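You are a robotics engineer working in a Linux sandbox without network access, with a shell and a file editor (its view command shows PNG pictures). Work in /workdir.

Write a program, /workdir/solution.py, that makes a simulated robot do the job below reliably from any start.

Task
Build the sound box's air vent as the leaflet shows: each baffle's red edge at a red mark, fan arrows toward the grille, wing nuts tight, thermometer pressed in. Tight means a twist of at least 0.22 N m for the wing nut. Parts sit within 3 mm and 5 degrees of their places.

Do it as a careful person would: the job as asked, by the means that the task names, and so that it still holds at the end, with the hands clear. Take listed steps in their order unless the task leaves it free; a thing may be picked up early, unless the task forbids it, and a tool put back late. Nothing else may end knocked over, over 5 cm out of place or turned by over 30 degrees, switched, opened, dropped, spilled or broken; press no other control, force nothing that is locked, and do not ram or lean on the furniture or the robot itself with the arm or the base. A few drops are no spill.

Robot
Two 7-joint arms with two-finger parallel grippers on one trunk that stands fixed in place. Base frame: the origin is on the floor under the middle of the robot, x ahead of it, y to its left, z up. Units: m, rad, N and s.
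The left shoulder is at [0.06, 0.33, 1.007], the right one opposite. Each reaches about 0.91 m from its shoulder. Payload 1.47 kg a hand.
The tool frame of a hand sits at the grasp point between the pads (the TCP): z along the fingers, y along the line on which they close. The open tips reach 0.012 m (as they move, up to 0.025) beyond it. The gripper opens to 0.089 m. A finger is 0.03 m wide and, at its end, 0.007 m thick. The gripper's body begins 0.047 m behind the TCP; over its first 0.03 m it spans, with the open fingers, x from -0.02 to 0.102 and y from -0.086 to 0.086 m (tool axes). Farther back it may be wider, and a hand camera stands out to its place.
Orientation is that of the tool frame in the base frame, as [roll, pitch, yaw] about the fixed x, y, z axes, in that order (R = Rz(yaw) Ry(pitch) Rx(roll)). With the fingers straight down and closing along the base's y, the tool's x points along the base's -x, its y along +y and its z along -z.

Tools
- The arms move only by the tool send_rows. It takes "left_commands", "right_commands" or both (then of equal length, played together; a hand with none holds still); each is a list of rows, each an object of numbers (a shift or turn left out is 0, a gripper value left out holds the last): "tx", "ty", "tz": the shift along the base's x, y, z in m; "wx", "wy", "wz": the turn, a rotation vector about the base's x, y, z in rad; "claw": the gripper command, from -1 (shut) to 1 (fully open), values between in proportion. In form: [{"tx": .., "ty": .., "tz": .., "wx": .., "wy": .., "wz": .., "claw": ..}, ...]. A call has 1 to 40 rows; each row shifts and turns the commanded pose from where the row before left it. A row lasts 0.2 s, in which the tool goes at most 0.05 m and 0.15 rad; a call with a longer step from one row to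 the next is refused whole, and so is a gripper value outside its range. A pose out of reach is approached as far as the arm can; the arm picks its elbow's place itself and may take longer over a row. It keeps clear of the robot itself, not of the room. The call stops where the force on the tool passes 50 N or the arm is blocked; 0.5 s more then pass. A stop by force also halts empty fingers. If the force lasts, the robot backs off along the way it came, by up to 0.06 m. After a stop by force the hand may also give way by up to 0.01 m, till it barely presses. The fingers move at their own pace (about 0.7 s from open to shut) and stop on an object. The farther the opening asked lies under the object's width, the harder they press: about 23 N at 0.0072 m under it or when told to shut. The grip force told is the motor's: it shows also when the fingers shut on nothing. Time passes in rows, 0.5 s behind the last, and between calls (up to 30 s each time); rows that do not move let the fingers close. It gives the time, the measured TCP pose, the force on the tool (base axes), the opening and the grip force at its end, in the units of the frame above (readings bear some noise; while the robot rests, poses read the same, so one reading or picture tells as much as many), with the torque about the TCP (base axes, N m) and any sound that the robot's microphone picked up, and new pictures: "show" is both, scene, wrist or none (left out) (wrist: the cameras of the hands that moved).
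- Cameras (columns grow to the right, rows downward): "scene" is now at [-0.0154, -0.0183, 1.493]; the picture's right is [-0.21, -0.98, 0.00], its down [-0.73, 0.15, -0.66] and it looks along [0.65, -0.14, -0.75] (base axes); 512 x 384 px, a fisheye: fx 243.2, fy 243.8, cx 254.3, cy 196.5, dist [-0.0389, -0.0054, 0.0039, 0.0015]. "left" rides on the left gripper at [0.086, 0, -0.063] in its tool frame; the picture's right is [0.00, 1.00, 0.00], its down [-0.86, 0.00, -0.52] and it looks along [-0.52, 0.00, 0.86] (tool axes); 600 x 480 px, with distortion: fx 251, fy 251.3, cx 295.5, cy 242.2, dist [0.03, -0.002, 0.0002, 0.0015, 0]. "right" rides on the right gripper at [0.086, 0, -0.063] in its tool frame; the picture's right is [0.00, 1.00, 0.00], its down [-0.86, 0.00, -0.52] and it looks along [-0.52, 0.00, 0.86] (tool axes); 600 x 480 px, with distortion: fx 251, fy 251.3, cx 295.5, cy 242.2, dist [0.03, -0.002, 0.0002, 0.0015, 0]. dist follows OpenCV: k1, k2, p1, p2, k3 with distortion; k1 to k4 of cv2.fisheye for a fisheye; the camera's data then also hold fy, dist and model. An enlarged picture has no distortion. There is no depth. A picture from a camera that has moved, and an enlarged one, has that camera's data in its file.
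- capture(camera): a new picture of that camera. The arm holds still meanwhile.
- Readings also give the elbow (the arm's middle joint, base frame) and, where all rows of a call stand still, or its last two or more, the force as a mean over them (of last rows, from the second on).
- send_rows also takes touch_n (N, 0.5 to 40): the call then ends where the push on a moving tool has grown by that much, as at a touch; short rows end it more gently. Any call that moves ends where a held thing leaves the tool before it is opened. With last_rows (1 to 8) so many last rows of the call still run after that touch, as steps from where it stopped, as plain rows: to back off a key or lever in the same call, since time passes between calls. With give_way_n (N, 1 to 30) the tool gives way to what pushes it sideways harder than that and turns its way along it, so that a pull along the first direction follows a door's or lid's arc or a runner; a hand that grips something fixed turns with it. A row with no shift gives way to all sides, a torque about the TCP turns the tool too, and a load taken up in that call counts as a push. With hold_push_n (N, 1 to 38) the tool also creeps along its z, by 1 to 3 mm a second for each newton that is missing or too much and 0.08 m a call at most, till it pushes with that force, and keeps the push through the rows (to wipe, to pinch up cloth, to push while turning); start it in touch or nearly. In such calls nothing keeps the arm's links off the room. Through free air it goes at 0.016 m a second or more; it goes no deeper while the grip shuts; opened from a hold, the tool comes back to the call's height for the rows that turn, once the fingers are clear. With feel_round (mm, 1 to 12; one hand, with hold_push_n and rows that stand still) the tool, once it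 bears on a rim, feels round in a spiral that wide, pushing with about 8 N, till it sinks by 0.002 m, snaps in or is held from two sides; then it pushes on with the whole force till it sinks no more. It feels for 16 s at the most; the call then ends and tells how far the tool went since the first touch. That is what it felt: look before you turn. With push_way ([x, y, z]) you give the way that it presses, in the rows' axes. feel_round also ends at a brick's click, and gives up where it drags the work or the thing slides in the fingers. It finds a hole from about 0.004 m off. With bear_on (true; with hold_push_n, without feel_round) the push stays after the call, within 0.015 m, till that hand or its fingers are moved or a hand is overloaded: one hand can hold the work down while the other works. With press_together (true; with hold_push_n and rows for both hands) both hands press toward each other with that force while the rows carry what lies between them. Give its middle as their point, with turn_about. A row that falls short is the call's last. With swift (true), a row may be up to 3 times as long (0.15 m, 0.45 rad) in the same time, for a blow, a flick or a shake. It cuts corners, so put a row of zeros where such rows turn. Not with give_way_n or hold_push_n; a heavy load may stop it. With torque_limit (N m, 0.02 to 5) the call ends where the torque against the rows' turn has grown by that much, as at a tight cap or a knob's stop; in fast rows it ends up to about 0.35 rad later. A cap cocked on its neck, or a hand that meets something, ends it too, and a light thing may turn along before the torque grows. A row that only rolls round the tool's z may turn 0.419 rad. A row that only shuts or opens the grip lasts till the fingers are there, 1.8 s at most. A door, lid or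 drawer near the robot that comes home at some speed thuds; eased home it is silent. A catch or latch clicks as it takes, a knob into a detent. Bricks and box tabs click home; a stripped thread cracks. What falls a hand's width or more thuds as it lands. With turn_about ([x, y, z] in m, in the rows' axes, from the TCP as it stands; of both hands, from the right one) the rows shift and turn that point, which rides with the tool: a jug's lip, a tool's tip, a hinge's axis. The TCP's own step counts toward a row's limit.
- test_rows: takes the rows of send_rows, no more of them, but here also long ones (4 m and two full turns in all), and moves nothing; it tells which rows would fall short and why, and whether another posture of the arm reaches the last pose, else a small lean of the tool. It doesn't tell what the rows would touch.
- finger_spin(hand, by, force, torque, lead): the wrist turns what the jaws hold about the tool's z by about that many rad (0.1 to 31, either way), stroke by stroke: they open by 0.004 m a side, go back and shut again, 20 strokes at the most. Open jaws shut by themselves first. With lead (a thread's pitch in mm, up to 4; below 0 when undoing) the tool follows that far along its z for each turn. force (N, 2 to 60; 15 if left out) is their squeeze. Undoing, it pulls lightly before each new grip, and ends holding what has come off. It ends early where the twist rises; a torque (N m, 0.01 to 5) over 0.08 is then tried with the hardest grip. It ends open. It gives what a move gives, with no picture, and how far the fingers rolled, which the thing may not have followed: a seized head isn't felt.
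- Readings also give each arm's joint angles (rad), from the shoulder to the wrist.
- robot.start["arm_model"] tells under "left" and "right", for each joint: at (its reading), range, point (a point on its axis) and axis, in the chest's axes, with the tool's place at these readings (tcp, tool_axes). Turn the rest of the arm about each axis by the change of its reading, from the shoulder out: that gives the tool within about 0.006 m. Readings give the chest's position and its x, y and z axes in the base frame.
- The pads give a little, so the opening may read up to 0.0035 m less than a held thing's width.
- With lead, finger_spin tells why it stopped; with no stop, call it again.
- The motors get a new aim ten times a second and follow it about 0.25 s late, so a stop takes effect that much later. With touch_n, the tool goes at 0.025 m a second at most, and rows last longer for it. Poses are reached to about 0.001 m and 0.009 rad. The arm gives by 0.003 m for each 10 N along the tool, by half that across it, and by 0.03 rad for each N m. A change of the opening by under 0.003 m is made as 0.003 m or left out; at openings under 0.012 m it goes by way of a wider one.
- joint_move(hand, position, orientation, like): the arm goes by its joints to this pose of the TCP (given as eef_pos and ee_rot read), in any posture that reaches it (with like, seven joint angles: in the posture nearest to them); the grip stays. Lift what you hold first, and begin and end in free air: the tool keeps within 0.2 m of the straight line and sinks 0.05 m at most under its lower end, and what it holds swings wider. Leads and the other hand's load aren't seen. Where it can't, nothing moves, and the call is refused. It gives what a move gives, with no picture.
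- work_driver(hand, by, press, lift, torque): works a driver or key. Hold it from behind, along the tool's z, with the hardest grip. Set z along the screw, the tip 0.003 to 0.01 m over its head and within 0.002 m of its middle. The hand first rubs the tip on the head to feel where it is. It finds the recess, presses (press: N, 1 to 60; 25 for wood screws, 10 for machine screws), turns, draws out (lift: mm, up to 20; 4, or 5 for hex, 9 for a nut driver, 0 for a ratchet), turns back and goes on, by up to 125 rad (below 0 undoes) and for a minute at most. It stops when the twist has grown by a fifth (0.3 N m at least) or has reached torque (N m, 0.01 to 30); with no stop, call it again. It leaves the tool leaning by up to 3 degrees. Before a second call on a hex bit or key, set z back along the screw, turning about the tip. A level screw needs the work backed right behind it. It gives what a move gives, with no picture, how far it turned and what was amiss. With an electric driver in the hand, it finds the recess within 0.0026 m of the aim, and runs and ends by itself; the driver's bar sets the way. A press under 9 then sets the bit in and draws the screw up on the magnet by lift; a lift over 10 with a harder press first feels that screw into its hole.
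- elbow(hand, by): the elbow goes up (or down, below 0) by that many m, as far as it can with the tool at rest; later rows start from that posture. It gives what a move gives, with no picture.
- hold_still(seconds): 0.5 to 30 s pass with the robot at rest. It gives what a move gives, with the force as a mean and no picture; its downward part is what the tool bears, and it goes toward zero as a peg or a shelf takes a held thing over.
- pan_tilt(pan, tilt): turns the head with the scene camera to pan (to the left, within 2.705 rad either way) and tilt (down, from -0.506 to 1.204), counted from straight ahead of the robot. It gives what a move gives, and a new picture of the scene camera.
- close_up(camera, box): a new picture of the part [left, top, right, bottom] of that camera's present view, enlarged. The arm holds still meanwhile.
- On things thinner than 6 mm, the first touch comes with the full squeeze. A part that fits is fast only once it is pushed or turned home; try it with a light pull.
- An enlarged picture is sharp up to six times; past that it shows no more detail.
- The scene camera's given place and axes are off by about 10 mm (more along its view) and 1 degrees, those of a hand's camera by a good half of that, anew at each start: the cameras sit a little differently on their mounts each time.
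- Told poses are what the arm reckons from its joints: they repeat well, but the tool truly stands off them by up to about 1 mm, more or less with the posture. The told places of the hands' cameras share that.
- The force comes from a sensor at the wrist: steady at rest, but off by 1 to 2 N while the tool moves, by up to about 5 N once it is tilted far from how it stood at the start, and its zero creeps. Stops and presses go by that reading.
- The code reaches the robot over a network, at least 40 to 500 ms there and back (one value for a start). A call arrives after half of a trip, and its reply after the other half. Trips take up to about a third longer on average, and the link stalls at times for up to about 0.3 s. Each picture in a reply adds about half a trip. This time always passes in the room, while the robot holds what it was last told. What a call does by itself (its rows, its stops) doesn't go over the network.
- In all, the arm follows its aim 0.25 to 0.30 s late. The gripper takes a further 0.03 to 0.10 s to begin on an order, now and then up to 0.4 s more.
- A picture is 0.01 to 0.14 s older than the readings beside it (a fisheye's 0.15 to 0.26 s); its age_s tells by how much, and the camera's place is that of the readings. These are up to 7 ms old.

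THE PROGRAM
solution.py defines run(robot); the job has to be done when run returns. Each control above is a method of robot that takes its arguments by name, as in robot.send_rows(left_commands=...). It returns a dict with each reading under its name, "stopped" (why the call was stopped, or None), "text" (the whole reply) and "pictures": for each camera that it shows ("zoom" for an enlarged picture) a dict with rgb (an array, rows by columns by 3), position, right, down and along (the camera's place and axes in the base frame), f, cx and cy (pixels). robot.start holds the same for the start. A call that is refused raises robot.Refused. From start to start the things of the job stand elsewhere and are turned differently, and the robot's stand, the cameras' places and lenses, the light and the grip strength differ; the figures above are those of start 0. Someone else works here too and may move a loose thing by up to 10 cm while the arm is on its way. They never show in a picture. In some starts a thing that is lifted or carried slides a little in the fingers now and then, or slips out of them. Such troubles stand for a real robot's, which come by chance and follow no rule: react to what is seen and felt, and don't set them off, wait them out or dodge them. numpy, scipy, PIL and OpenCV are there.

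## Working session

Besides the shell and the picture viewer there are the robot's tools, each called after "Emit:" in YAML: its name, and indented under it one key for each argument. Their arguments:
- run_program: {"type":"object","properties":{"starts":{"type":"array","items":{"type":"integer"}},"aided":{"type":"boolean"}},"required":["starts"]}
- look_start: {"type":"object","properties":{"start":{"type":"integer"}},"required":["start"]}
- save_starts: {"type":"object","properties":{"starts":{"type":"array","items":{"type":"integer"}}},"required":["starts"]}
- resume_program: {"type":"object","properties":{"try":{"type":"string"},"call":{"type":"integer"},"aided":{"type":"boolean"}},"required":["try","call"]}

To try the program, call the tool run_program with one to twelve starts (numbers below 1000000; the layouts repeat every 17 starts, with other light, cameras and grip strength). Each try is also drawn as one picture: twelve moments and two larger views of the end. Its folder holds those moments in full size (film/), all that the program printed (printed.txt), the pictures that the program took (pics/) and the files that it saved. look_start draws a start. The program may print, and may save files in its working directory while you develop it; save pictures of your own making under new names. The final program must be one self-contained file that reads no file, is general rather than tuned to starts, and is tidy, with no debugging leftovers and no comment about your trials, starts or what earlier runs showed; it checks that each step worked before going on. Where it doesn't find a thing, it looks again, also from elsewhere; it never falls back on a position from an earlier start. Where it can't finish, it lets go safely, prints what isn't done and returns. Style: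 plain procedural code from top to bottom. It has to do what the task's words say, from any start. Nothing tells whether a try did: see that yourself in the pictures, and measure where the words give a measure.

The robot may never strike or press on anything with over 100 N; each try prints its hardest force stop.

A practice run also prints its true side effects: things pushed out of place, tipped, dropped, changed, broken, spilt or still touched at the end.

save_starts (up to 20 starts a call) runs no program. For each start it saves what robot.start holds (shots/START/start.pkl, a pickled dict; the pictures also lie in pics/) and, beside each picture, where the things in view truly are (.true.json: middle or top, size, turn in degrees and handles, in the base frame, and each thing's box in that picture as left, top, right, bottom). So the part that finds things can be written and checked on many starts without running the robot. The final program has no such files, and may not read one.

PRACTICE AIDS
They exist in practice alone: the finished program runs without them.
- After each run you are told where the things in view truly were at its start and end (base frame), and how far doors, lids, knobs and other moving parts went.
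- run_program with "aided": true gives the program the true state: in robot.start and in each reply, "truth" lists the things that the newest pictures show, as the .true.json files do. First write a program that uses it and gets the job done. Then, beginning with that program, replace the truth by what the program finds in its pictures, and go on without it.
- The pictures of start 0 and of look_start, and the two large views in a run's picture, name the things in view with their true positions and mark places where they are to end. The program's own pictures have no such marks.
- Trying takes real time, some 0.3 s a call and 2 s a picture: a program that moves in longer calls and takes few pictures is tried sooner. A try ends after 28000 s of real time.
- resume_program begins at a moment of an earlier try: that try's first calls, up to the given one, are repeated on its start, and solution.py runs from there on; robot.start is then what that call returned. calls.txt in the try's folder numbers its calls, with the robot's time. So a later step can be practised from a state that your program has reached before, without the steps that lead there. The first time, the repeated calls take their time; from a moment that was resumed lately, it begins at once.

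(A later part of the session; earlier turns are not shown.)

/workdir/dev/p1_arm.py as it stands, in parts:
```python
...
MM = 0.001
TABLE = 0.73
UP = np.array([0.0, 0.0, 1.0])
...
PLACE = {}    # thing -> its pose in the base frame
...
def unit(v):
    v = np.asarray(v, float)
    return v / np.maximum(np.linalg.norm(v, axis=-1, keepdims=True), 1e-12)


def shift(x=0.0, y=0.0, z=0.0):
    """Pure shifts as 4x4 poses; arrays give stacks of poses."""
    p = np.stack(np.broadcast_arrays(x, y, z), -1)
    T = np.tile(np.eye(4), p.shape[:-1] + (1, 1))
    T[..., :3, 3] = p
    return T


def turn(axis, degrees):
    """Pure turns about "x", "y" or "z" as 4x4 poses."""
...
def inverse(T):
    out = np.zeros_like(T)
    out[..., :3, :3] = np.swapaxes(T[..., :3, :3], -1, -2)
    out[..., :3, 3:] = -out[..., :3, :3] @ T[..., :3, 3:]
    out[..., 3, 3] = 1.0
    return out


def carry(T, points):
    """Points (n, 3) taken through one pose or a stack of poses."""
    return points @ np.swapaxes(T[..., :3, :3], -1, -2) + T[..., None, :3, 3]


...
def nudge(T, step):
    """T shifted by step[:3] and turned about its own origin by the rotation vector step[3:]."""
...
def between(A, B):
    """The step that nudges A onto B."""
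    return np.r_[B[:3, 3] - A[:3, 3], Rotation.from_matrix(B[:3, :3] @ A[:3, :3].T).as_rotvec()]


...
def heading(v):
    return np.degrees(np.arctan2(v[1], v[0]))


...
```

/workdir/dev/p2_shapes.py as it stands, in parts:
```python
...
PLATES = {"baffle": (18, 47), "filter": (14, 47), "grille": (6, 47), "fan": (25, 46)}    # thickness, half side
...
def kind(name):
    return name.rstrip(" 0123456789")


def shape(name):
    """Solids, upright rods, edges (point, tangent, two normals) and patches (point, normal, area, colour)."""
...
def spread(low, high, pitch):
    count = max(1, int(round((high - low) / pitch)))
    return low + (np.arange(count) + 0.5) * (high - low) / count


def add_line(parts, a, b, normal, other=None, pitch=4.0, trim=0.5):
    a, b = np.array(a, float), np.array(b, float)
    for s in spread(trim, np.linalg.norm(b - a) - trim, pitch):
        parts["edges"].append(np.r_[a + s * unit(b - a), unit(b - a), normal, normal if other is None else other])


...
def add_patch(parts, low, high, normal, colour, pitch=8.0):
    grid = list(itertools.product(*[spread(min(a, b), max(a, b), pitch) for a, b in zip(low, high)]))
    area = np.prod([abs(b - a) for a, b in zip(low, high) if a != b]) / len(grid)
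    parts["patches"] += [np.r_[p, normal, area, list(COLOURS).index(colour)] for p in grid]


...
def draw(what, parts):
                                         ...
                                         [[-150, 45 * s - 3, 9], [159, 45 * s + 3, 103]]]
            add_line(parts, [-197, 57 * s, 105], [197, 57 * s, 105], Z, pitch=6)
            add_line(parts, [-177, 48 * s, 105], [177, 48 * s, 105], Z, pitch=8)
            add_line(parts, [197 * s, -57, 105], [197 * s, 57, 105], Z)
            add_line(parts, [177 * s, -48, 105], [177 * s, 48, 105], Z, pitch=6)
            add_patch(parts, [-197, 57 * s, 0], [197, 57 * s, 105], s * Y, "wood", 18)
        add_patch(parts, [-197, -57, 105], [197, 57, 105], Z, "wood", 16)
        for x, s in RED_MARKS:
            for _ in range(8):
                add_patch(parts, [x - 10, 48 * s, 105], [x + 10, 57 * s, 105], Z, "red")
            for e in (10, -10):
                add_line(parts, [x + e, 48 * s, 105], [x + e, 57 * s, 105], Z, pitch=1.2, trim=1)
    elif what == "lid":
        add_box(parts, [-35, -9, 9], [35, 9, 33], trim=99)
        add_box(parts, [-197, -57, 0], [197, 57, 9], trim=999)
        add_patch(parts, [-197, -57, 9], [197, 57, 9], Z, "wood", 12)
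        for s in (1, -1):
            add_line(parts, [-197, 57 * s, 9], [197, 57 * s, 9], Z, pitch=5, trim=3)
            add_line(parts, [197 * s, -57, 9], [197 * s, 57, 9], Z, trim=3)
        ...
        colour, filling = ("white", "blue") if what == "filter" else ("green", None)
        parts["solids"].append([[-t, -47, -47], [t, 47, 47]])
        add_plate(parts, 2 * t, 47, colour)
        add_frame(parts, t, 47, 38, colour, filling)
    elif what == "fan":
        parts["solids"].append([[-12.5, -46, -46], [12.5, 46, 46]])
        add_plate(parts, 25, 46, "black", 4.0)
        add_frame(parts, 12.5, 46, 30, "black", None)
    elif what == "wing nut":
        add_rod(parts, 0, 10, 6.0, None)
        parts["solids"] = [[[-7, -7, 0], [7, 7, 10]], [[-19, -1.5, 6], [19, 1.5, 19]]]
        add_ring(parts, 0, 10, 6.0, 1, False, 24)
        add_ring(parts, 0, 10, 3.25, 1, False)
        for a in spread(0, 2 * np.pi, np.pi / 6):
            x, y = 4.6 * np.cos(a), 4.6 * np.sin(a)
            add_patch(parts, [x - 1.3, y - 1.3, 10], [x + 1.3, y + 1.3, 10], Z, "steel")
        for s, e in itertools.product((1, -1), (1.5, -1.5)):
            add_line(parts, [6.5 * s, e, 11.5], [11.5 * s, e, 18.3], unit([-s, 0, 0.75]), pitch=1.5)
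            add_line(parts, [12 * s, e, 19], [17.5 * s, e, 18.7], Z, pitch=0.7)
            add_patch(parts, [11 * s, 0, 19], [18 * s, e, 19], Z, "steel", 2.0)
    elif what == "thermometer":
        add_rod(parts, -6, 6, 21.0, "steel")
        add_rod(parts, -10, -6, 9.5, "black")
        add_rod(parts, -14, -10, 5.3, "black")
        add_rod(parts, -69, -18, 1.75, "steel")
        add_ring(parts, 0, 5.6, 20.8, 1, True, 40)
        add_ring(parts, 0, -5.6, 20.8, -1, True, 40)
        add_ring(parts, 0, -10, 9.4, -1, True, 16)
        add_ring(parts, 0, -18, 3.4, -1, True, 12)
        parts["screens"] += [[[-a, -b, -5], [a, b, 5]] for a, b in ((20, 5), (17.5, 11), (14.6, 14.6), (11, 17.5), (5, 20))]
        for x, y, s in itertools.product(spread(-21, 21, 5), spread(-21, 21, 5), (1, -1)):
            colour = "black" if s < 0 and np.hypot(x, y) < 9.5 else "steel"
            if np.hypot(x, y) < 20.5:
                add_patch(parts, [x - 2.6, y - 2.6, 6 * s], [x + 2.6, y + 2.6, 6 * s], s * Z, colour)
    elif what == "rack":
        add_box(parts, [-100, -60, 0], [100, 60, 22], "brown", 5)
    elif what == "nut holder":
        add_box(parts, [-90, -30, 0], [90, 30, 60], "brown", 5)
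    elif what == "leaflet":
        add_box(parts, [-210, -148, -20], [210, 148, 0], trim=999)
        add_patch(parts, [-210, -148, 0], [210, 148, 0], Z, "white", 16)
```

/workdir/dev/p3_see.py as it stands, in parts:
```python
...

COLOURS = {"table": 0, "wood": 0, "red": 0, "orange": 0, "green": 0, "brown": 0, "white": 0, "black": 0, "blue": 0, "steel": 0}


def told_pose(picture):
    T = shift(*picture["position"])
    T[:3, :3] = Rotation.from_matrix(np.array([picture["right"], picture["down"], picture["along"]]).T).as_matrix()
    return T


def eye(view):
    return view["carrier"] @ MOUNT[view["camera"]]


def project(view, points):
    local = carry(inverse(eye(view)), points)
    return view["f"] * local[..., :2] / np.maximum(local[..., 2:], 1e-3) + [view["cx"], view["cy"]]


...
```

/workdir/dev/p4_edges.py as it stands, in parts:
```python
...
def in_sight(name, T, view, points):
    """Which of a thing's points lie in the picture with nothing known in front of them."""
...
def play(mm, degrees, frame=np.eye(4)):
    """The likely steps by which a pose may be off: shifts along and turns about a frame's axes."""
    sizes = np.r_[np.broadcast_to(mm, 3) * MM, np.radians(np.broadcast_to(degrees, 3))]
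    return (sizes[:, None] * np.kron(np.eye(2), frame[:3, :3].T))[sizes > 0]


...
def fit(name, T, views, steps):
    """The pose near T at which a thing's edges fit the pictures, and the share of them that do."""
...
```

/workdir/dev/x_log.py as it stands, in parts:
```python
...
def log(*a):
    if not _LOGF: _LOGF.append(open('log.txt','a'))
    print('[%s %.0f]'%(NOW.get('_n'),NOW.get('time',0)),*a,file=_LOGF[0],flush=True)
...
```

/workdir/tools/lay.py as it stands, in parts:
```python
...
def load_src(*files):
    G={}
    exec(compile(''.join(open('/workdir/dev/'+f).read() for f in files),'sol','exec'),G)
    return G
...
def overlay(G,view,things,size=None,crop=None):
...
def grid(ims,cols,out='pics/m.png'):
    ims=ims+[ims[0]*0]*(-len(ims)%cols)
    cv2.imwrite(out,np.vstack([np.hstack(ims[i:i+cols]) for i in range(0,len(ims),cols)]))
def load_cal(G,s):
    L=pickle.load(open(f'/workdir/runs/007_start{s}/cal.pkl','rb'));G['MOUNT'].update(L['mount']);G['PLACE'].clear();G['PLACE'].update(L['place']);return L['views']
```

View /workdir/pics/m.png

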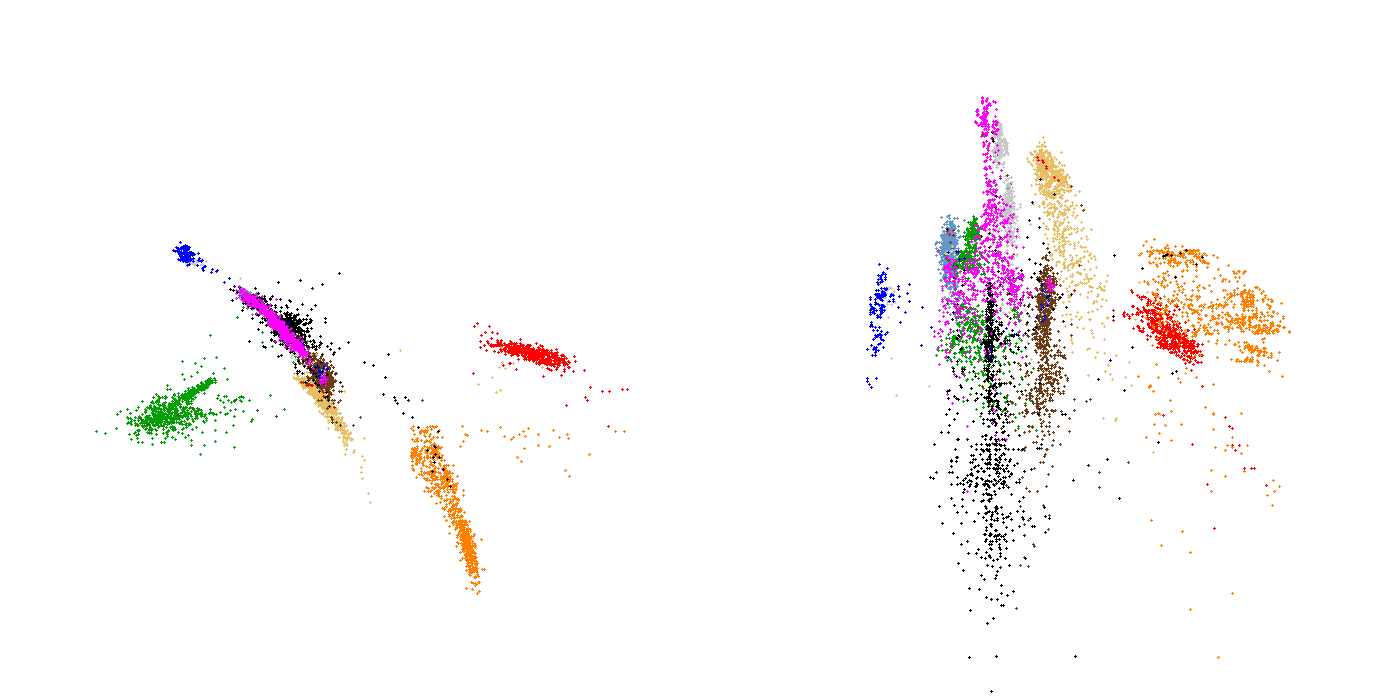

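```bash
cd /workdir && python - <<'E'
import pickle
for s in (17,20,24):
    f='runs/007_start%d/log.pkl'%s if s!=24 else 'runs/006_start24/log.pkl'
    print([t for t in pickle.load(open(f,'rb'))['truth'] if t['name']=='leaflet' or (s==24 and ('therm' in t['name'] or 'nut holder' in t['name']))])
s=open('dev/p3_see.py').read()
a=s.index('COLOURS =');b=s.index('def told_pose')
open('dev/p3_see.py','w').write(s[:a]+s[b:])
s=open('dev/p2_shapes.py').read()
s=s.replace('''            for _ in range(8):
                add_patch(parts, [x - 10, 48 * s, 105], [x + 10, 57 * s, 105], Z, "red")
''','''            add_patch(parts, [x - 10, 48 * s, 105], [x + 10, 57 * s, 105], Z, "red", 5)
''')
open('dev/p2_shapes.py','w').write(s)
E
cat > dev/p5_colours.py <<'E'
# ---------------------------------------------------------------- finding a shape by its colours

COLOURS = {    # ranges of warmth, tint and light, as logarithms and counted from the table top's
    "table": ((-0.10, 0.10), (-0.06, 0.06), (-0.9, 0.4)),
    "wood": ((0.52, 1.20), (-0.22, -0.05), (-0.5, 1.2)),
    "brown": ((0.48, 0.78), (-0.06, 0.08), (-1.6, -0.05)),
    "red": ((1.00, 2.20), (0.55, 1.40), (-1.6, 0.2)),
    "orange": ((1.15, 2.60), (-0.45, 0.35), (-1.4, 0.4)),
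    "green": ((-0.15, 0.45), (-1.30, -0.35), (-1.5, 0.5)),
    "blue": ((-0.80, -0.25), (-0.20, 0.05), (-1.4, 0.3)),
    "white": ((0.24, 0.46), (-0.09, 0.04), (0.0, 1.3)),
    "black": ((0.16, 0.44), (-0.10, 0.14), (-3.5, -0.25)),
    "steel": ((0.15, 0.44), (-0.06, 0.06), (-0.6, 1.4))}
TABLE_COLOUR = {}    # camera -> warmth, tint and light of the table top in its last picture
TABLE_RIM = []       # the corners of the table top


def colour_maps(view):
    """How well each pixel has each colour, from 0 to 1."""
    if "colours" not in view:
        red, green, blue = cv2.split(np.log(cv2.GaussianBlur(view["rgb"].astype(np.float32), (0, 0), 1.0) + 4.0))
        looks = np.dstack([red - blue, red + blue - 2 * green, green])
        if view["camera"] in TABLE_COLOUR:
            table = np.all(np.abs(looks - TABLE_COLOUR[view["camera"]]) < [0.09, 0.06, 1.2], 2)
        else:
            table = (looks[..., 0] < min(-0.08, np.percentile(looks[..., 0], 2) + 0.12)) & (green > 3.7)
        if table.mean() > 0.01 or view["camera"] not in TABLE_COLOUR:
            TABLE_COLOUR[view["camera"]] = np.median(looks[table], 0)
        looks -= TABLE_COLOUR[view["camera"]]
        maps = np.ones((len(COLOURS),) + green.shape, np.float32)
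        for layer, ranges in zip(maps, COLOURS.values()):
            for values, (low, high), soft in zip(cv2.split(looks), ranges, (0.08, 0.06, 0.3)):
                layer *= np.clip(0.7 + np.minimum(values - low, high - values) / soft, 0, 1)
        maps[:, [0, -1]] = maps[:, :, [0, -1]] = 0.4
        view["colours"] = maps
    return view["colours"]


def colour_map(view, colour):
    return colour_maps(view)[list(COLOURS).index(colour)]


def pixel_of(view, points):
    spots = np.clip(project(view, points) + 0.5, 0, np.array(view["rgb"].shape[1::-1]) - 1).astype(int)
    return spots[..., 1], spots[..., 0]


def on_level(view, spots, z):
    """The points at height z that pixels show."""
    rays = np.c_[(spots - [view["cx"], view["cy"]]) / view["f"], np.ones(len(spots))] @ eye(view)[:3, :3].T
    return eye(view)[:3, 3] + rays * ((z - eye(view)[2, 3]) / np.minimum(rays[:, 2], -1e-3))[:, None]


def find_table(view):
    top = cv2.morphologyEx((colour_map(view, "table") > 0.6).astype(np.uint8), cv2.MORPH_OPEN, np.ones((15, 15)))
    _, labels, stats, _ = cv2.connectedComponentsWithStats(top)
    large = 1 + np.flatnonzero(stats[1:, 4] > 0.1 * stats[1:, 4].max())
    rim = cv2.convexHull(cv2.findNonZero(np.isin(labels, large).astype(np.uint8)))
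    TABLE_RIM[:] = on_level(view, cv2.approxPolyDP(rim, 4, True)[:, 0], TABLE)


def inside_table(points):
    """How far points lie inside the table's rim."""
    rim = np.array(TABLE_RIM)
    inward = unit(np.cross(np.roll(rim, -1, 0) - rim, UP))
    inward *= np.sign(np.sum((rim.mean(0) - rim) * inward, 1))[:, None]
    return (points @ inward.T - np.sum(rim * inward, 1)).min(-1)


def unclaimed_colours(name, view):
    """The colour maps, made undecided where other known things account for them."""
    maps = colour_maps(view).copy()
    for other, T in PLACE.items():
        if other != name and carry(inverse(eye(view)) @ T, shape(other)["hull"])[:, 2].min() > 0.02:
            mask = np.zeros(maps.shape[1:], np.uint8)
            cv2.fillConvexPoly(mask, cv2.convexHull(project(view, carry(T, shape(other)["hull"])).astype(np.int32)), 1)
            mask = cv2.dilate(mask, np.ones((5, 5))) > 0
            for colour, layer in enumerate(maps):
                own = other == "leaflet" or colour in shape(other)["patches"][:, 7]
                layer[mask] = np.clip(layer[mask], 0.3, 0.4 if own else 1.0)
    return maps


def colour_score(patches, poses, view, maps):
    """For each pose: how much of the picture has the colours that the patches ask for, and what share."""
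    points = carry(poses, patches[:, :3])
    facing = np.sum(unit(eye(view)[:3, 3] - points) * (patches[:, 3:6] @ np.swapaxes(poses[:, :3, :3], 1, 2)), 2)
    area = np.maximum(facing, 0) * patches[:, 6]
    of_colour = patches[:, 7:] == np.arange(len(COLOURS))
    weight = np.sqrt(area @ of_colour + 1e-12)
    score = np.sum((area * (maps[(patches[:, 7].astype(int),) + pixel_of(view, points)] - 0.5)) @ of_colour / weight, 1)
    return score, 0.5 + score / weight.sum(1)


def colour_share(name, T, view):
    patches = shape(name)["patches"]
    return colour_score(patches[in_sight(name, T, view, patches[:, :3])], T[None], view, colour_maps(view))[1][0]


def colour_fit(patches, T, view, maps, steps):
    chance = np.random.default_rng(0)
    for scatter in (1.0, 0.7, 0.5, 0.3, 0.15):
        poses = np.r_[T[None], nudge(T, scatter * chance.normal(size=(120, len(steps))) @ steps)]
        T = poses[np.argmax(colour_score(patches, poses, view, maps)[0])]
    return T


def guesses(patches, view, maps, stances):
    """Poses, in the given stances at any heading, that put some patch on a pixel of its colour."""
    chance, poses = np.random.default_rng(0), [np.zeros((0, 4, 4))]
    for colour in np.unique(patches[:, 7]):
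        spots = np.argwhere(cv2.erode(maps[int(colour)], np.ones((2, 2))) > 0.6)[:, ::-1]
        spots = spots[inside_table(on_level(view, spots, stances[0, 2, 3] + patches[:, 2].mean())) > -0.03]
        if len(spots):
            T = turn("z", chance.uniform(0, 360, 20000)) @ chance.choice(stances, 20000)
            points = carry(T, chance.choice(patches[patches[:, 7] == colour, :3], 20000)[:, None])[:, 0]
            T[:, :3, 3] += on_level(view, chance.choice(spots, 20000), points[:, 2]) - points
            poses.append(T[inside_table(T[:, :3, 3]) > 0])
    return np.concatenate(poses)


def search(name, view, stances, tries=6):
    """The poses at which a picture may show a thing, each with its merit from 0 to 1, the best first."""
    patches, radius, maps = shape(name)["patches"], shape(name)["radius"], unclaimed_colours(name, view)
    poses = guesses(patches, view, maps, stances)
    few = np.concatenate([np.random.default_rng(0).permutation(patches[patches[:, 7] == colour])[:24]
                          for colour in np.unique(patches[:, 7])])
    for some, keep in ((few, 2000), (patches, 300)):
        poses = poses[np.argsort(-colour_score(some, poses, view, maps)[0])[:keep]]
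    size, found = np.clip(0.1 * radius / MM, 3, 12), []
    while len(poses) and len(found) < tries:
        T = colour_fit(patches, poses[0], view, maps, play((size, size, 0), (0, 0, 6)))
        T, share = fit(name, T, [view], play((size / 2, size / 2, 1), (0.3, 0.3, 3)))
        found.append((share * colour_share(name, T, view), T))
        poses = poses[np.linalg.norm(carry(poses - poses[0], radius * np.eye(3)), axis=2).max(1) > 0.4 * radius]
    return sorted(found, key=lambda item: -item[0])


def stances_of(name):
    """The ways in which a thing rests on the table or in its holder, apart from place and heading."""
    if kind(name) in PLATES:
        poses = [shift(z=(PLATES[kind(name)][1] + 3) * MM)]
    elif kind(name) == "wing nut":
        poses = [shift(z=0.06)]
    elif name == "thermometer":
        poses = [shift(z=21.6 * MM) @ turn("x", 72.7), shift(z=6 * MM) @ turn("x", 180.0)]
    elif name == "leaflet":
        poses = [shift(z=0.133) @ turn("x", 63.0)]
    else:
        poses = [np.eye(4)]
    return shift(z=TABLE) @ np.array(poses)


E
cat > tools/v4.py <<'E'
import sys,time;sys.path.insert(0,'tools')
from lay import *
G=load_src('p1_arm.py','p2_shapes.py','p3_see.py','p4_edges.py','p5_colours.py');globals().update({k:v for k,v in G.items() if not k.startswith('__')})
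ims=[]
for s in map(int,sys.argv[1:]):
    V=load_cal(G,s);P=dict(PLACE);PLACE.clear();TABLE_COLOUR.clear();v=V[0];t=time.time();find_table(v);o=[]
    for n in ['duct','leaflet','lid','baffle 1','baffle 2','baffle 3','baffle 4','filter','grille','fan','rack 1','rack 2','nut holder','thermometer']:
        F=search(n,v,stances_of(n));m,T=F[0];PLACE[n]=T
        e=min([between(P[k],T) for k in P if kind(k)==kind(n)] or [np.zeros(6)],key=lambda e:np.linalg.norm(e[:3]))
        far=[f[0] for f in F if np.linalg.norm(f[1][:3,3]-T[:3,3])>.02]
        o.append('%s %.2f/%.2f(%.0f,%.0f)'%(n[:3],m,max(far+[0]),np.linalg.norm(e[:3])*1e3,np.degrees(np.linalg.norm(e[3:]))))
    print(s,*o,'%.0fs'%(time.time()-t),flush=True)
    ims.append(cv2.resize(overlay(G,v,PLACE.items())[:1400,500:3000],(1500,840),interpolation=cv2.INTER_AREA))
grid(ims[:1],1)
E
OMP_NUM_THREADS=1 python tools/v4.py 20 17 19 21 23 31
```

```text
[{'name': 'leaflet', 'centre': [0.912, -0.042, 0.863], 'size': [0.42, 0.193, 0.265], 'yaw': -79.0, 'tilt': 0, 'foot_top_z': [0.73, 0.995]}]
[{'name': 'leaflet', 'centre': [0.88, -0.06, 0.863], 'size': [0.42, 0.193, 0.265], 'yaw': -99.0, 'tilt': 0, 'foot_top_z': [0.73, 0.995]}]
[{'name': 'dial thermometer', 'centre': [0.6, -0.525, 0.773], 'size': [0.042, 0.042, 0.078], 'yaw': -84.0, 'tilt': 1, 'foot_top_z': [0.733, 0.812]}, {'name': 'wing nut holder', 'centre': [0.595, -0.47, 0.762], 'size': [0.18, 0.06, 0.065], 'yaw': -84.0, 'tilt': 0, 'foot_top_z': [0.73, 0.795]}, {'name': 'leaflet', 'centre': [0.878, -0.227, 0.863], 'size': [0.42, 0.193, 0.265], 'yaw': -93.0, 'tilt': 0, 'foot_top_z': [0.73, 0.995]}]Traceback (most recent call last):
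  File "/workdir/tools/v4.py", line 8, in <module>
    F=search(n,v,stances_of(n));m,T=F[0];PLACE[n]=T
  File "sol", line 973, in search
  File "sol", line 411, in shape
ValueError: operands could not be broadcast together with shapes (0,) (12,) 
```

View /workdir/pics/m.png

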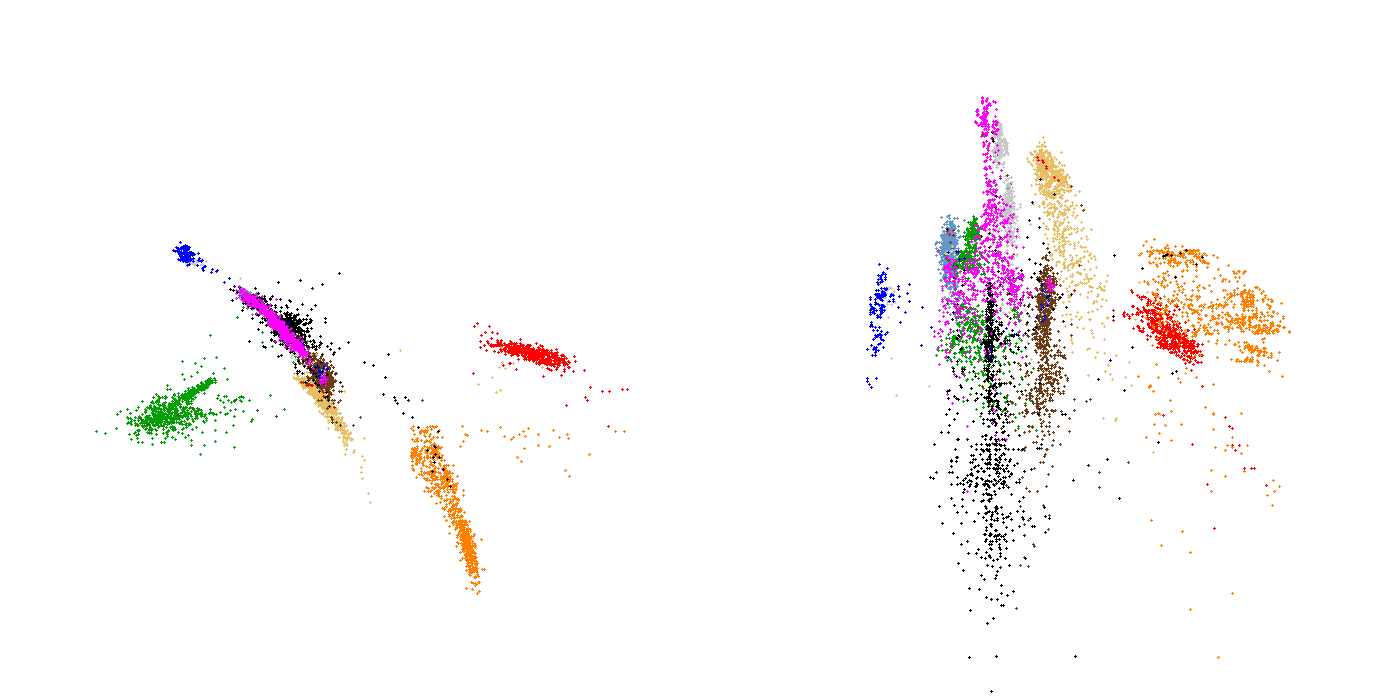

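```bash
cd /workdir && python - <<'E'
s=open('dev/p2_shapes.py').read()
s=s.replace('''        add_patch(parts, [-210, -148, 0], [210, 148, 0], Z, "white", 16)
''','''        add_patch(parts, [-210, -148, 0], [210, 148, 0], Z, "white", 16)
        for s in (1, -1):
            add_line(parts, [-210, 148 * s, 0], [210, 148 * s, 0], Z, pitch=12)
            add_line(parts, [210 * s, -148, 0], [210 * s, 148, 0], Z, pitch=12)
''')
open('dev/p2_shapes.py','w').write(s)
E
rm pics/m.png; OMP_NUM_THREADS=1 python tools/v4.py 20 17 19 21 23 31
```

```text
20 duc 0.87/0.60(0,0) lea 0.58/0.18(12,0) lid 1.00/0.00(1,0) baf 0.73/0.64(1,0) baf 0.66/0.59(1,0) baf 0.59/0.53(1,1) baf 0.53/0.18(1,1) fil 0.59/0.00(3,1) gri 0.63/0.17(3,1) fan 0.20/0.16(15,15) rac 0.93/0.20(1,180) rac 0.22/0.19(176,7) nut 0.21/0.18(545,50) the 0.62/0.09(239,97) 33s
17 duc 0.90/0.63(20,0) lea 0.56/0.34(24,1) lid 0.99/0.53(21,0) baf 0.64/0.56(21,1) baf 0.72/0.46(21,1) baf 0.66/0.47(20,1) baf 0.62/0.22(20,2) fil 0.56/0.00(22,180) gri 0.68/0.55(11,35) fan 0.58/0.00(19,1) rac 0.44/0.33(217,170) rac 0.75/0.70(21,0) nut 0.24/0.12(239,169) the 0.59/0.07(21,2) 29s
19 duc 0.88/0.56(0,0) lea 0.59/0.21(9,0) lid 1.00/0.00(0,0) baf 0.60/0.51(2,1) baf 0.65/0.52(1,1) baf 0.71/0.52(1,1) baf 0.76/0.14(1,1) fil 0.53/0.00(3,180) gri 0.53/0.24(3,0) fan 0.42/0.20(1,1) rac 0.48/0.48(138,2) rac 0.88/0.79(1,0) nut 0.16/0.16(443,84) the 0.00/0.00(282,164) 30s
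21 duc 0.89/0.62(0,0) lea 0.60/0.31(12,0) lid 1.00/0.51(1,0) baf 0.79/0.72(2,0) baf 0.72/0.69(2,0) baf 0.73/0.61(1,0) baf 0.63/0.11(1,0) fil 0.49/0.00(3,180) gri 0.52/0.24(3,1) fan 0.53/0.00(2,2) rac 0.95/0.90(1,0) rac 0.89/0.40(1,180) nut 0.74/0.00(1,0) the 0.07/0.00(266,154) 30s
23 duc 0.89/0.62(0,0) lea 0.59/0.28(11,1) lid 0.99/0.00(2,0) baf 0.60/0.55(3,1) baf 0.55/0.53(2,1) baf 0.59/0.53(3,1) baf 0.53/0.24(2,1) fil 0.64/0.44(550,7) gri 0.48/0.14(1,1) fan 0.49/0.00(3,175) rac 0.40/0.00(174,177) rac 0.80/0.71(2,0) nut 0.25/0.20(194,3) the 0.00/0.00(244,38) 28s
31 duc 0.90/0.00(0,0) lea 0.52/0.27(26,1) lid 1.00/0.49(2,0) baf 0.60/0.57(4,0) baf 0.59/0.55(5,0) baf 0.61/0.49(6,0) baf 0.49/0.14(3,0) fil 0.47/0.00(1,180) gri 0.57/0.45(24,31) fan 0.68/0.00(6,1) rac 0.74/0.42(3,179) rac 0.41/0.20(143,9) nut 0.58/0.19(475,147) the 0.46/0.15(254,114) 31s
```

View /workdir/pics/m.png

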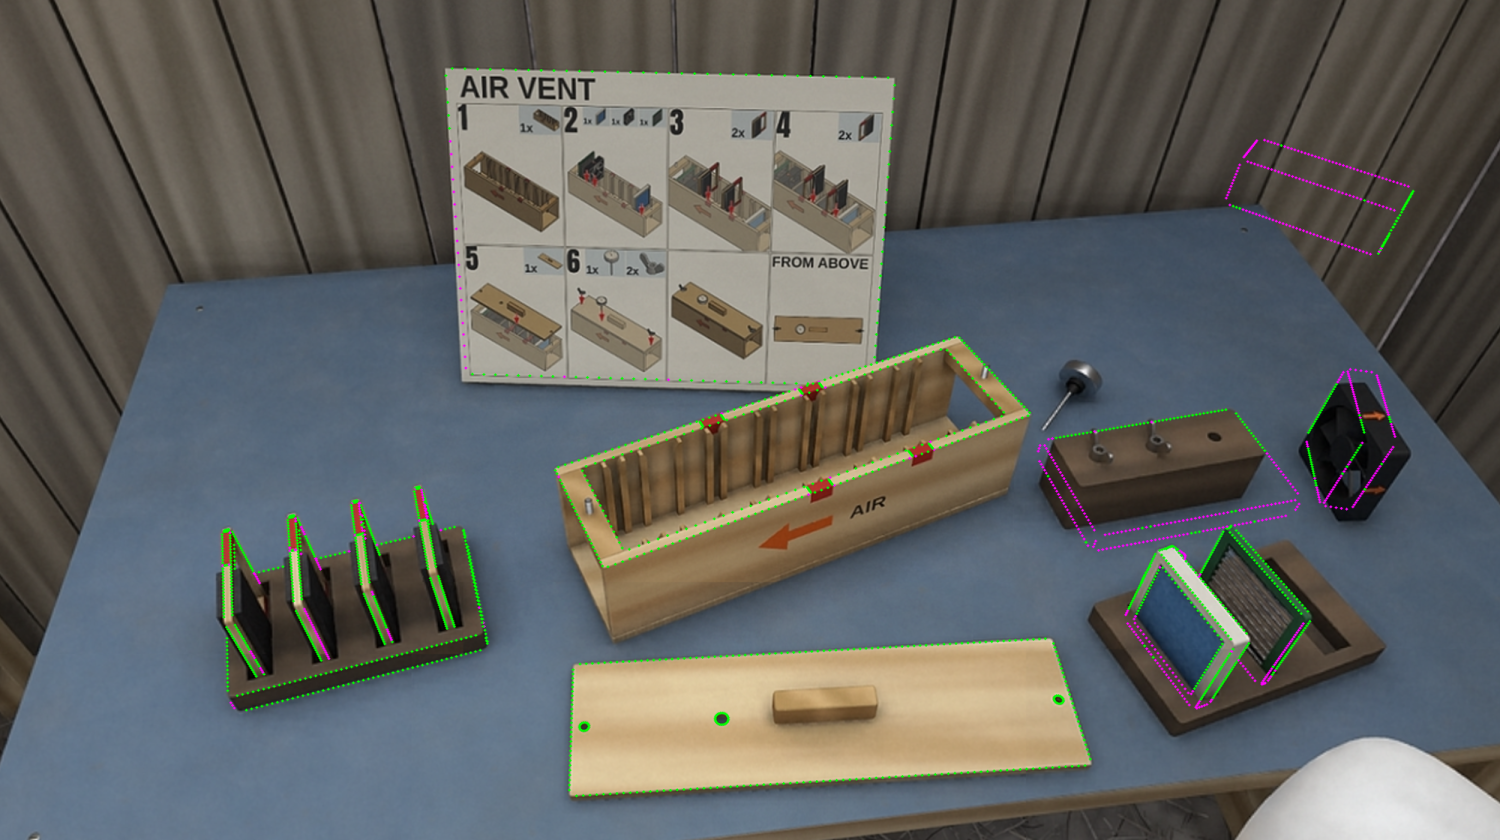

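```bash
cd /workdir && cat > tools/v5.py <<'E'
import sys,time;sys.path.insert(0,'tools')
from lay import *
G=load_src('p1_arm.py','p2_shapes.py','p3_see.py','p4_edges.py','p5_colours.py');globals().update({k:v for k,v in G.items() if not k.startswith('__')})
ims=[]
for s in (20,19,23):
    V=load_cal(G,s);TABLE_COLOUR.clear();v=V[0];c=lambda a:a[180:560,950:1450]
    ims.append(c(v['rgb'][:,:,::-1]))
    ims.append(c(np.dstack([colour_map(v,k) for k in('black','green','brown')])*255).astype('u1'))
    ims.append(c(np.dstack([colour_map(v,k) for k in('table','steel','white')])*255).astype('u1'))
grid(ims,3)
E
OMP_NUM_THREADS=1 python tools/v5.py; cp pics/m.png pics/m2.png;  OMP_NUM_THREADS=1 python -m cProfile -s tottime tools/v4.py 20 | head -22 | cut -c1-150
```

```text
20 duc 0.87/0.60(0,0) lea 0.58/0.18(12,0) lid 1.00/0.00(1,0) baf 0.73/0.64(1,0) baf 0.66/0.59(1,0) baf 0.59/0.53(1,1) baf 0.53/0.18(1,1) fil 0.59/0.00
         1454413 function calls (1438229 primitive calls) in 33.806 seconds

   Ordered by: internal time

   ncalls  tottime  percall  cumtime  percall filename:lineno(function)
    15214    9.656    0.001    9.690    0.001 sol:63(carry)
     8134    3.606    0.000    4.684    0.001 _linalg.py:2623(norm)
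    33563    3.260    0.000    3.260    0.000 {method 'reduce' of 'numpy.ufunc' objects}
      520    2.803    0.005   21.840    0.042 sol:936(colour_score)
     3565    2.734    0.001    5.426    0.002 sol:605(project)
       14    2.358    0.168    2.653    0.190 sol:922(unclaimed_colours)
       82    1.175    0.014    2.574    0.031 sol:779(snap)
     2390    0.731    0.000    0.731    0.000 _methods.py:98(_clip)
      171    0.712    0.004    0.712    0.004 numeric.py:171(ones)
     6390    0.624    0.000    5.218    0.001 sol:31(unit)
       50    0.593    0.012    0.941    0.019 sol:914(inside_table)
       11    0.498    0.045    0.498    0.045 {split}
     5026    0.364    0.000    0.364    0.000 {method 'astype' of 'numpy.ndarray' objects}
       97    0.334    0.003    1.899    0.020 sol:870(colour_maps)
        2    0.285    0.143    0.285    0.143 {GaussianBlur}
       51    0.219    0.004    0.256    0.005 sol:900(on_level)
```

View /workdir/pics/m2.png

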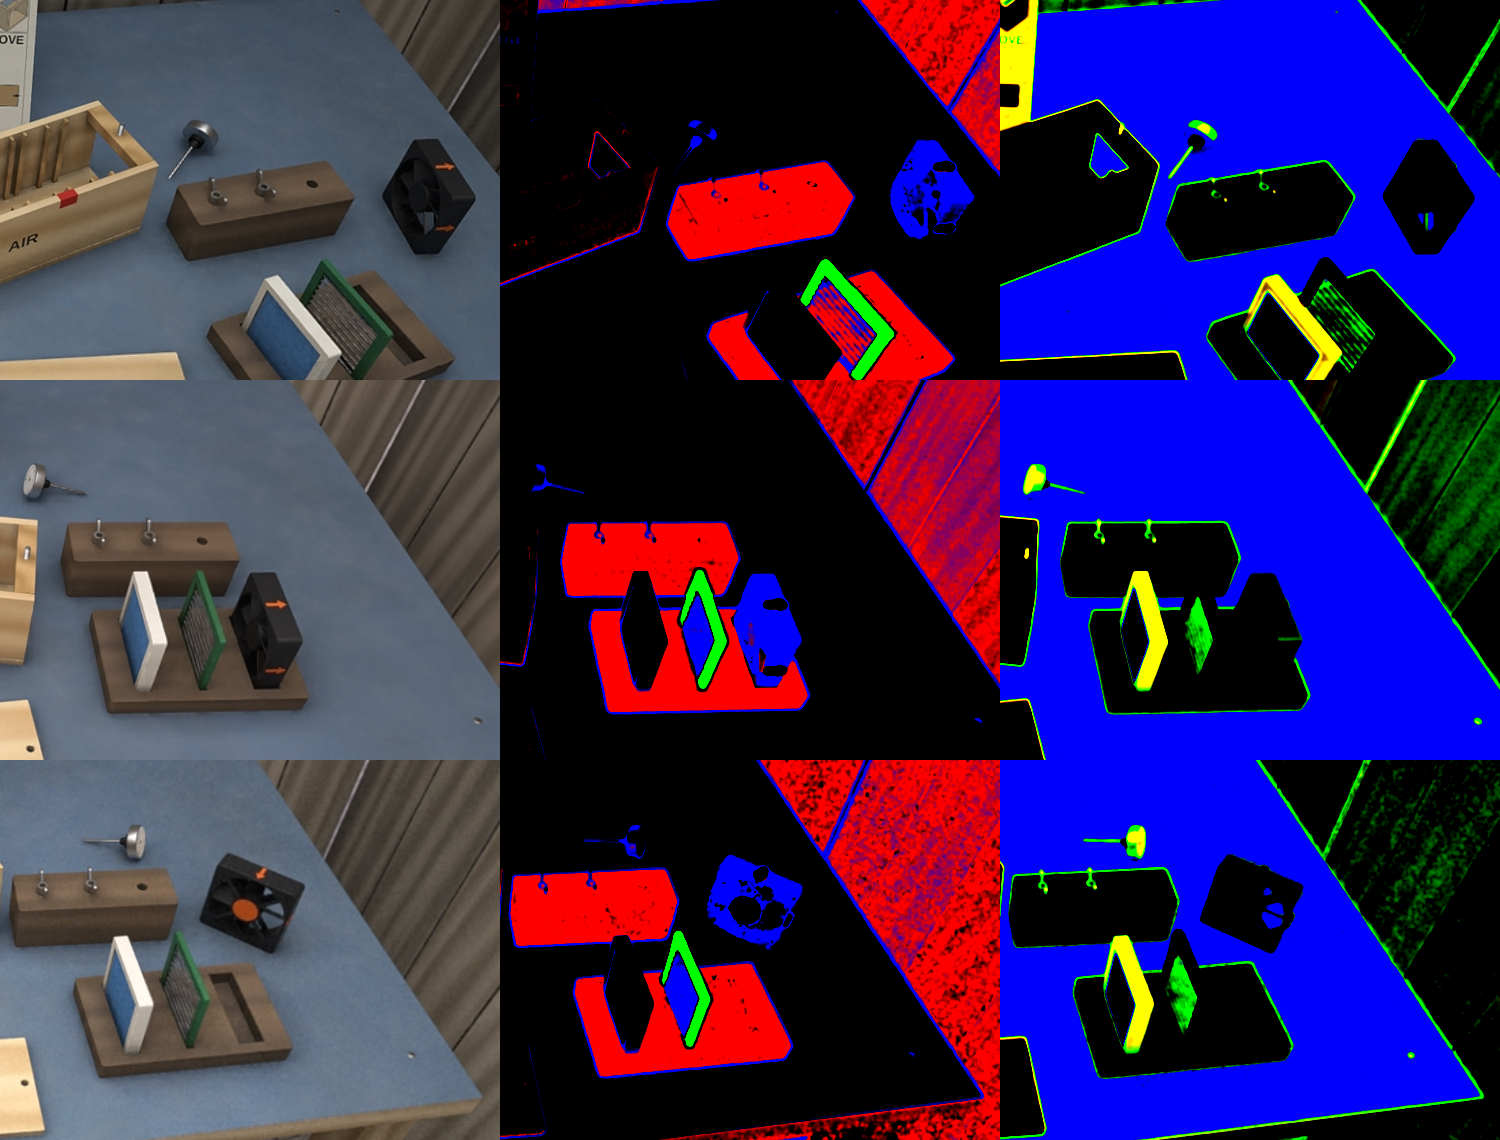

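```bash
cd /workdir && python - <<'E'
s=open('dev/p5_colours.py').read()
a=s.index('def unclaimed_colours');b=s.index('def colour_share')
s=s[:a]+'''def hull_mask(view, points, margin):
    mask = np.zeros(view["rgb"].shape[:2], np.uint8)
    corners = cv2.convexHull(project(view, points).astype(np.int32))
    cv2.fillConvexPoly(mask, corners, 1)
    return np.flatnonzero(cv2.polylines(mask, [corners], True, 1, 2 * margin))


def unclaimed_colours(name, view):
    """The colour maps, made undecided beside the table and where other known things account for them."""
    if "on table" not in view:
        rows, columns = view["rgb"].shape[:2]
        spots = np.stack(np.meshgrid(spread(0, columns, 4), spread(0, rows, 4)), 2)
        inside = inside_table(on_level(view, spots.reshape(-1, 2), TABLE)).reshape(spots.shape[:2])
        maps = np.maximum(colour_maps(view), 0.25 * (1 - colour_map(view, "table")))
        view["on table"] = np.where(cv2.resize(inside, (columns, rows)) > 5 * MM, maps, np.float32(0.4))
    maps = view["on table"].copy()
    for other, T in PLACE.items():
        if other != name and carry(inverse(eye(view)) @ T, shape(other)["hull"])[:, 2].min() > 0.02:
            mask = hull_mask(view, carry(T, shape(other)["hull"]), 12 if other == "leaflet" else 4)
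            for colour, layer in enumerate(maps.reshape(len(maps), -1)):
                own = other == "leaflet" or colour in shape(other)["patches"][:, 7]
                layer[mask] = np.clip(layer[mask], 0.35, 0.45 if own else 1.0)
    return maps


def colour_score(patches, poses, view, maps):
    """For each pose: how much of the picture has the colours that the patches ask for, and what share."""
    seen = (inverse(eye(view)) @ poses).astype(np.float32)
    patches = patches.astype(np.float32)
    x, y, z = (seen[:, k, :3] @ patches[:, :3].T + seen[:, k, 3:] for k in range(3))
    scale = np.float32(view["f"]) / np.maximum(z, 0.01)
    column = np.clip(x * scale + np.float32(view["cx"] + 0.5), 0, maps.shape[2] - 1).astype(np.int32)
    row = np.clip(y * scale + np.float32(view["cy"] + 0.5), 0, maps.shape[1] - 1).astype(np.int32)
    match = maps.take((patches[:, 7].astype(np.int32) * maps.shape[1] + row) * maps.shape[2] + column) - 0.5
    origin = inverse(seen)[:, :3, 3]
    facing = origin @ patches[:, 3:6].T - np.sum(patches[:, :3] * patches[:, 3:6], 1)
    area = np.maximum(facing, 0) / np.linalg.norm(origin, axis=1, keepdims=True) * patches[:, 6]
    of_colour = (patches[:, 7:] == np.unique(patches[:, 7])).astype(np.float32)
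    weight = np.sqrt(area @ of_colour + 1e-12)
    score = np.sum((area * match) @ of_colour / weight, 1)
    return score, 0.5 + score / (weight.sum(1) + 1e-9)


'''+s[b:]
s=s.replace('''        maps[:, [0, -1]] = maps[:, :, [0, -1]] = 0.4
''','''        black = maps[list(COLOURS).index("black")]
        black[(looks[..., 2] < -1.1) & (looks[..., 0] < 0.44) & (np.abs(looks[..., 1]) < 0.25)] = 1.0
        maps[:, [0, -1]] = maps[:, :, [0, -1]] = 0.4
''').replace('"steel": ((0.15, 0.44), (-0.06, 0.06), (-0.6, 1.4))','"steel": ((0.11, 0.44), (-0.06, 0.06), (-0.9, 1.4))')
a=s.index('    size, found = np.clip');b=s.index('def stances_of')
s=s[:a]+'''    size, found = np.clip(0.1 * radius / MM, 3, 12), []
    while len(poses) and len(found) < tries:
        T = colour_fit(patches, poses[0], view, maps, play((size, size, 0), (0, 0, 6)))
        T, share = fit(name, T, [view], play((size / 2, size / 2, 1), (0.3, 0.3, 5)))
        found.append((share * colour_share(name, T, view), T))
        poses = poses[np.linalg.norm(carry(poses - poses[0], radius * np.eye(3)), axis=2).max(1) > 0.3 * radius]
    return sorted(found, key=lambda item: -item[0])


'''+s[b:]
s=s.replace("tries=6","tries=8").replace("((few, 2000), (patches, 300))","((few, 4000), (patches, 1500))")
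open('dev/p5_colours.py','w').write(s)
s=open('tools/v4.py').read()
s=s.replace("'lid','baffle 1','baffle 2','baffle 3','baffle 4','filter','grille','fan','rack 1','rack 2','nut holder',","'lid','nut holder','rack 1','rack 2','baffle 1','baffle 2','baffle 3','baffle 4','filter','grille','fan',")
open('tools/v4.py','w').write(s)
E
export OMP_NUM_THREADS=1; python tools/v4.py 20 17 19 21 23 31 > /tmp/a & python tools/v4.py 25 26 28 30 33; wait; cat /tmp/a
```

```text
25 duc 0.89/0.61(0,0) lea 0.58/0.23(16,0) lid 1.00/0.00(1,0) nut 0.92/0.00(1,0) rac 0.65/0.49(1,0) rac 0.49/0.00(1,0) baf 0.93/0.85(3,0) baf 0.85/0.75(3,0) baf 0.75/0.68(2,1) baf 0.65/0.21(2,1) fil 0.91/0.00(2,0) gri 0.84/0.08(2,179) fan 0.77/0.00(4,179) the 0.50/0.28(0,4) 18s
26 duc 0.90/0.11(0,0) lea 0.62/0.36(24,0) lid 1.00/0.00(1,1) nut 0.65/0.14(2,179) rac 0.47/0.00(2,180) rac 0.39/0.00(2,1) baf 0.80/0.76(2,0) baf 0.79/0.73(2,1) baf 0.76/0.73(2,1) baf 0.73/0.29(2,0) fil 0.62/0.00(4,1) gri 0.81/0.00(4,1) fan 0.75/0.00(2,180) the 0.27/0.00(222,120) 12s
28 duc 0.88/0.00(0,0) lea 0.59/0.41(14,0) lid 1.00/0.00(0,0) nut 0.55/0.21(1,180) rac 0.57/0.00(1,0) rac 0.39/0.00(1,0) baf 0.81/0.79(1,1) baf 0.81/0.79(1,1) baf 0.79/0.79(1,0) baf 0.79/0.22(1,0) fil 0.71/0.00(3,1) gri 0.84/0.00(3,179) fan 0.69/0.00(3,1) the 0.00/0.00(229,70) 13s
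30 duc 0.92/0.61(0,0) lea 0.51/0.40(24,1) lid 0.99/0.00(1,0) nut 0.91/0.27(1,1) rac 0.71/0.50(3,0) rac 0.50/0.00(2,179) baf 0.82/0.82(2,0) baf 0.83/0.81(3,0) baf 0.80/0.73(3,0) baf 0.74/0.23(3,0) fil 0.94/0.00(1,1) gri 0.73/0.00(2,179) fan 0.66/0.00(5,1) the 0.60/0.52(227,49) 13s
33 duc 0.87/0.00(0,0) lea 0.58/0.30(16,0) lid 1.00/0.00(2,1) nut 0.74/0.00(2,1) rac 0.36/0.00(3,0) rac 0.14/0.09(3,180) baf 0.80/0.75(2,0) baf 0.83/0.65(1,0) baf 0.76/0.60(1,1) baf 0.67/0.12(2,1) fil 0.88/0.00(4,180) gri 0.72/0.00(4,1) fan 0.60/0.31(3,179) the 0.00/0.00(331,156) 15s
20 duc 0.87/0.43(0,0) lea 0.57/0.24(13,0) lid 1.00/0.00(1,0) nut 0.78/0.00(3,180) rac 0.58/0.47(1,0) rac 0.47/0.00(2,1) baf 0.82/0.74(1,0) baf 0.74/0.71(1,0) baf 0.73/0.63(1,1) baf 0.63/0.22(1,1) fil 0.94/0.00(3,1) gri 0.80/0.00(3,1) fan 0.74/0.00(3,1) the 0.60/0.46(245,35) 18s
17 duc 0.90/0.13(20,0) lea 0.53/0.42(25,0) lid 0.99/0.00(21,0) nut 0.92/0.00(22,180) rac 0.54/0.00(22,180) rac 0.36/0.00(21,180) baf 0.83/0.79(21,1) baf 0.84/0.67(21,1) baf 0.76/0.65(20,1) baf 0.72/0.37(20,1) fil 0.85/0.00(22,0) gri 0.86/0.00(22,179) fan 0.83/0.00(19,180) the 0.65/0.15(21,2) 13s
19 duc 0.88/0.00(0,0) lea 0.39/0.16(25,0) lid 1.00/0.00(0,0) nut 0.70/0.00(2,180) rac 0.43/0.35(1,180) rac 0.35/0.00(1,180) baf 0.80/0.73(1,1) baf 0.75/0.73(1,1) baf 0.80/0.72(1,1) baf 0.85/0.15(1,1) fil 0.68/0.00(3,180) gri 0.85/0.00(3,0) fan 0.68/0.36(1,1) the 0.15/0.00(277,146) 13s
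21 duc 0.89/0.62(0,0) lea 0.60/0.11(13,0) lid 1.00/0.00(1,0) nut 0.59/0.29(1,0) rac 0.68/0.61(1,180) rac 0.61/0.35(1,0) baf 0.88/0.81(1,0) baf 0.83/0.79(1,0) baf 0.81/0.74(1,0) baf 0.73/0.23(1,0) fil 0.68/0.00(2,180) gri 0.82/0.00(3,1) fan 0.79/0.00(2,1) the 0.07/0.00(268,156) 15s
23 duc 0.89/0.42(0,0) lea 0.60/0.18(18,0) lid 0.99/0.00(2,0) nut 0.84/0.00(1,180) rac 0.59/0.00(1,179) rac 0.42/0.06(2,0) baf 0.77/0.76(3,1) baf 0.76/0.72(3,1) baf 0.71/0.66(1,1) baf 0.66/0.25(2,1) fil 0.67/0.00(1,180) gri 0.82/0.00(1,179) fan 0.65/0.00(5,1) the 0.02/0.00(257,54) 12s
31 duc 0.90/0.00(0,0) lea 0.51/0.14(26,1) lid 1.00/0.00(2,0) nut 0.68/0.00(4,180) rac 0.59/0.41(3,179) rac 0.41/0.00(4,180) baf 0.75/0.74(6,0) baf 0.74/0.73(5,0) baf 0.74/0.61(5,0) baf 0.61/0.22(3,0) fil 0.72/0.00(1,180) gri 0.79/0.00(2,1) fan 0.74/0.00(6,1) the 0.53/0.00(4,31) 12s
```

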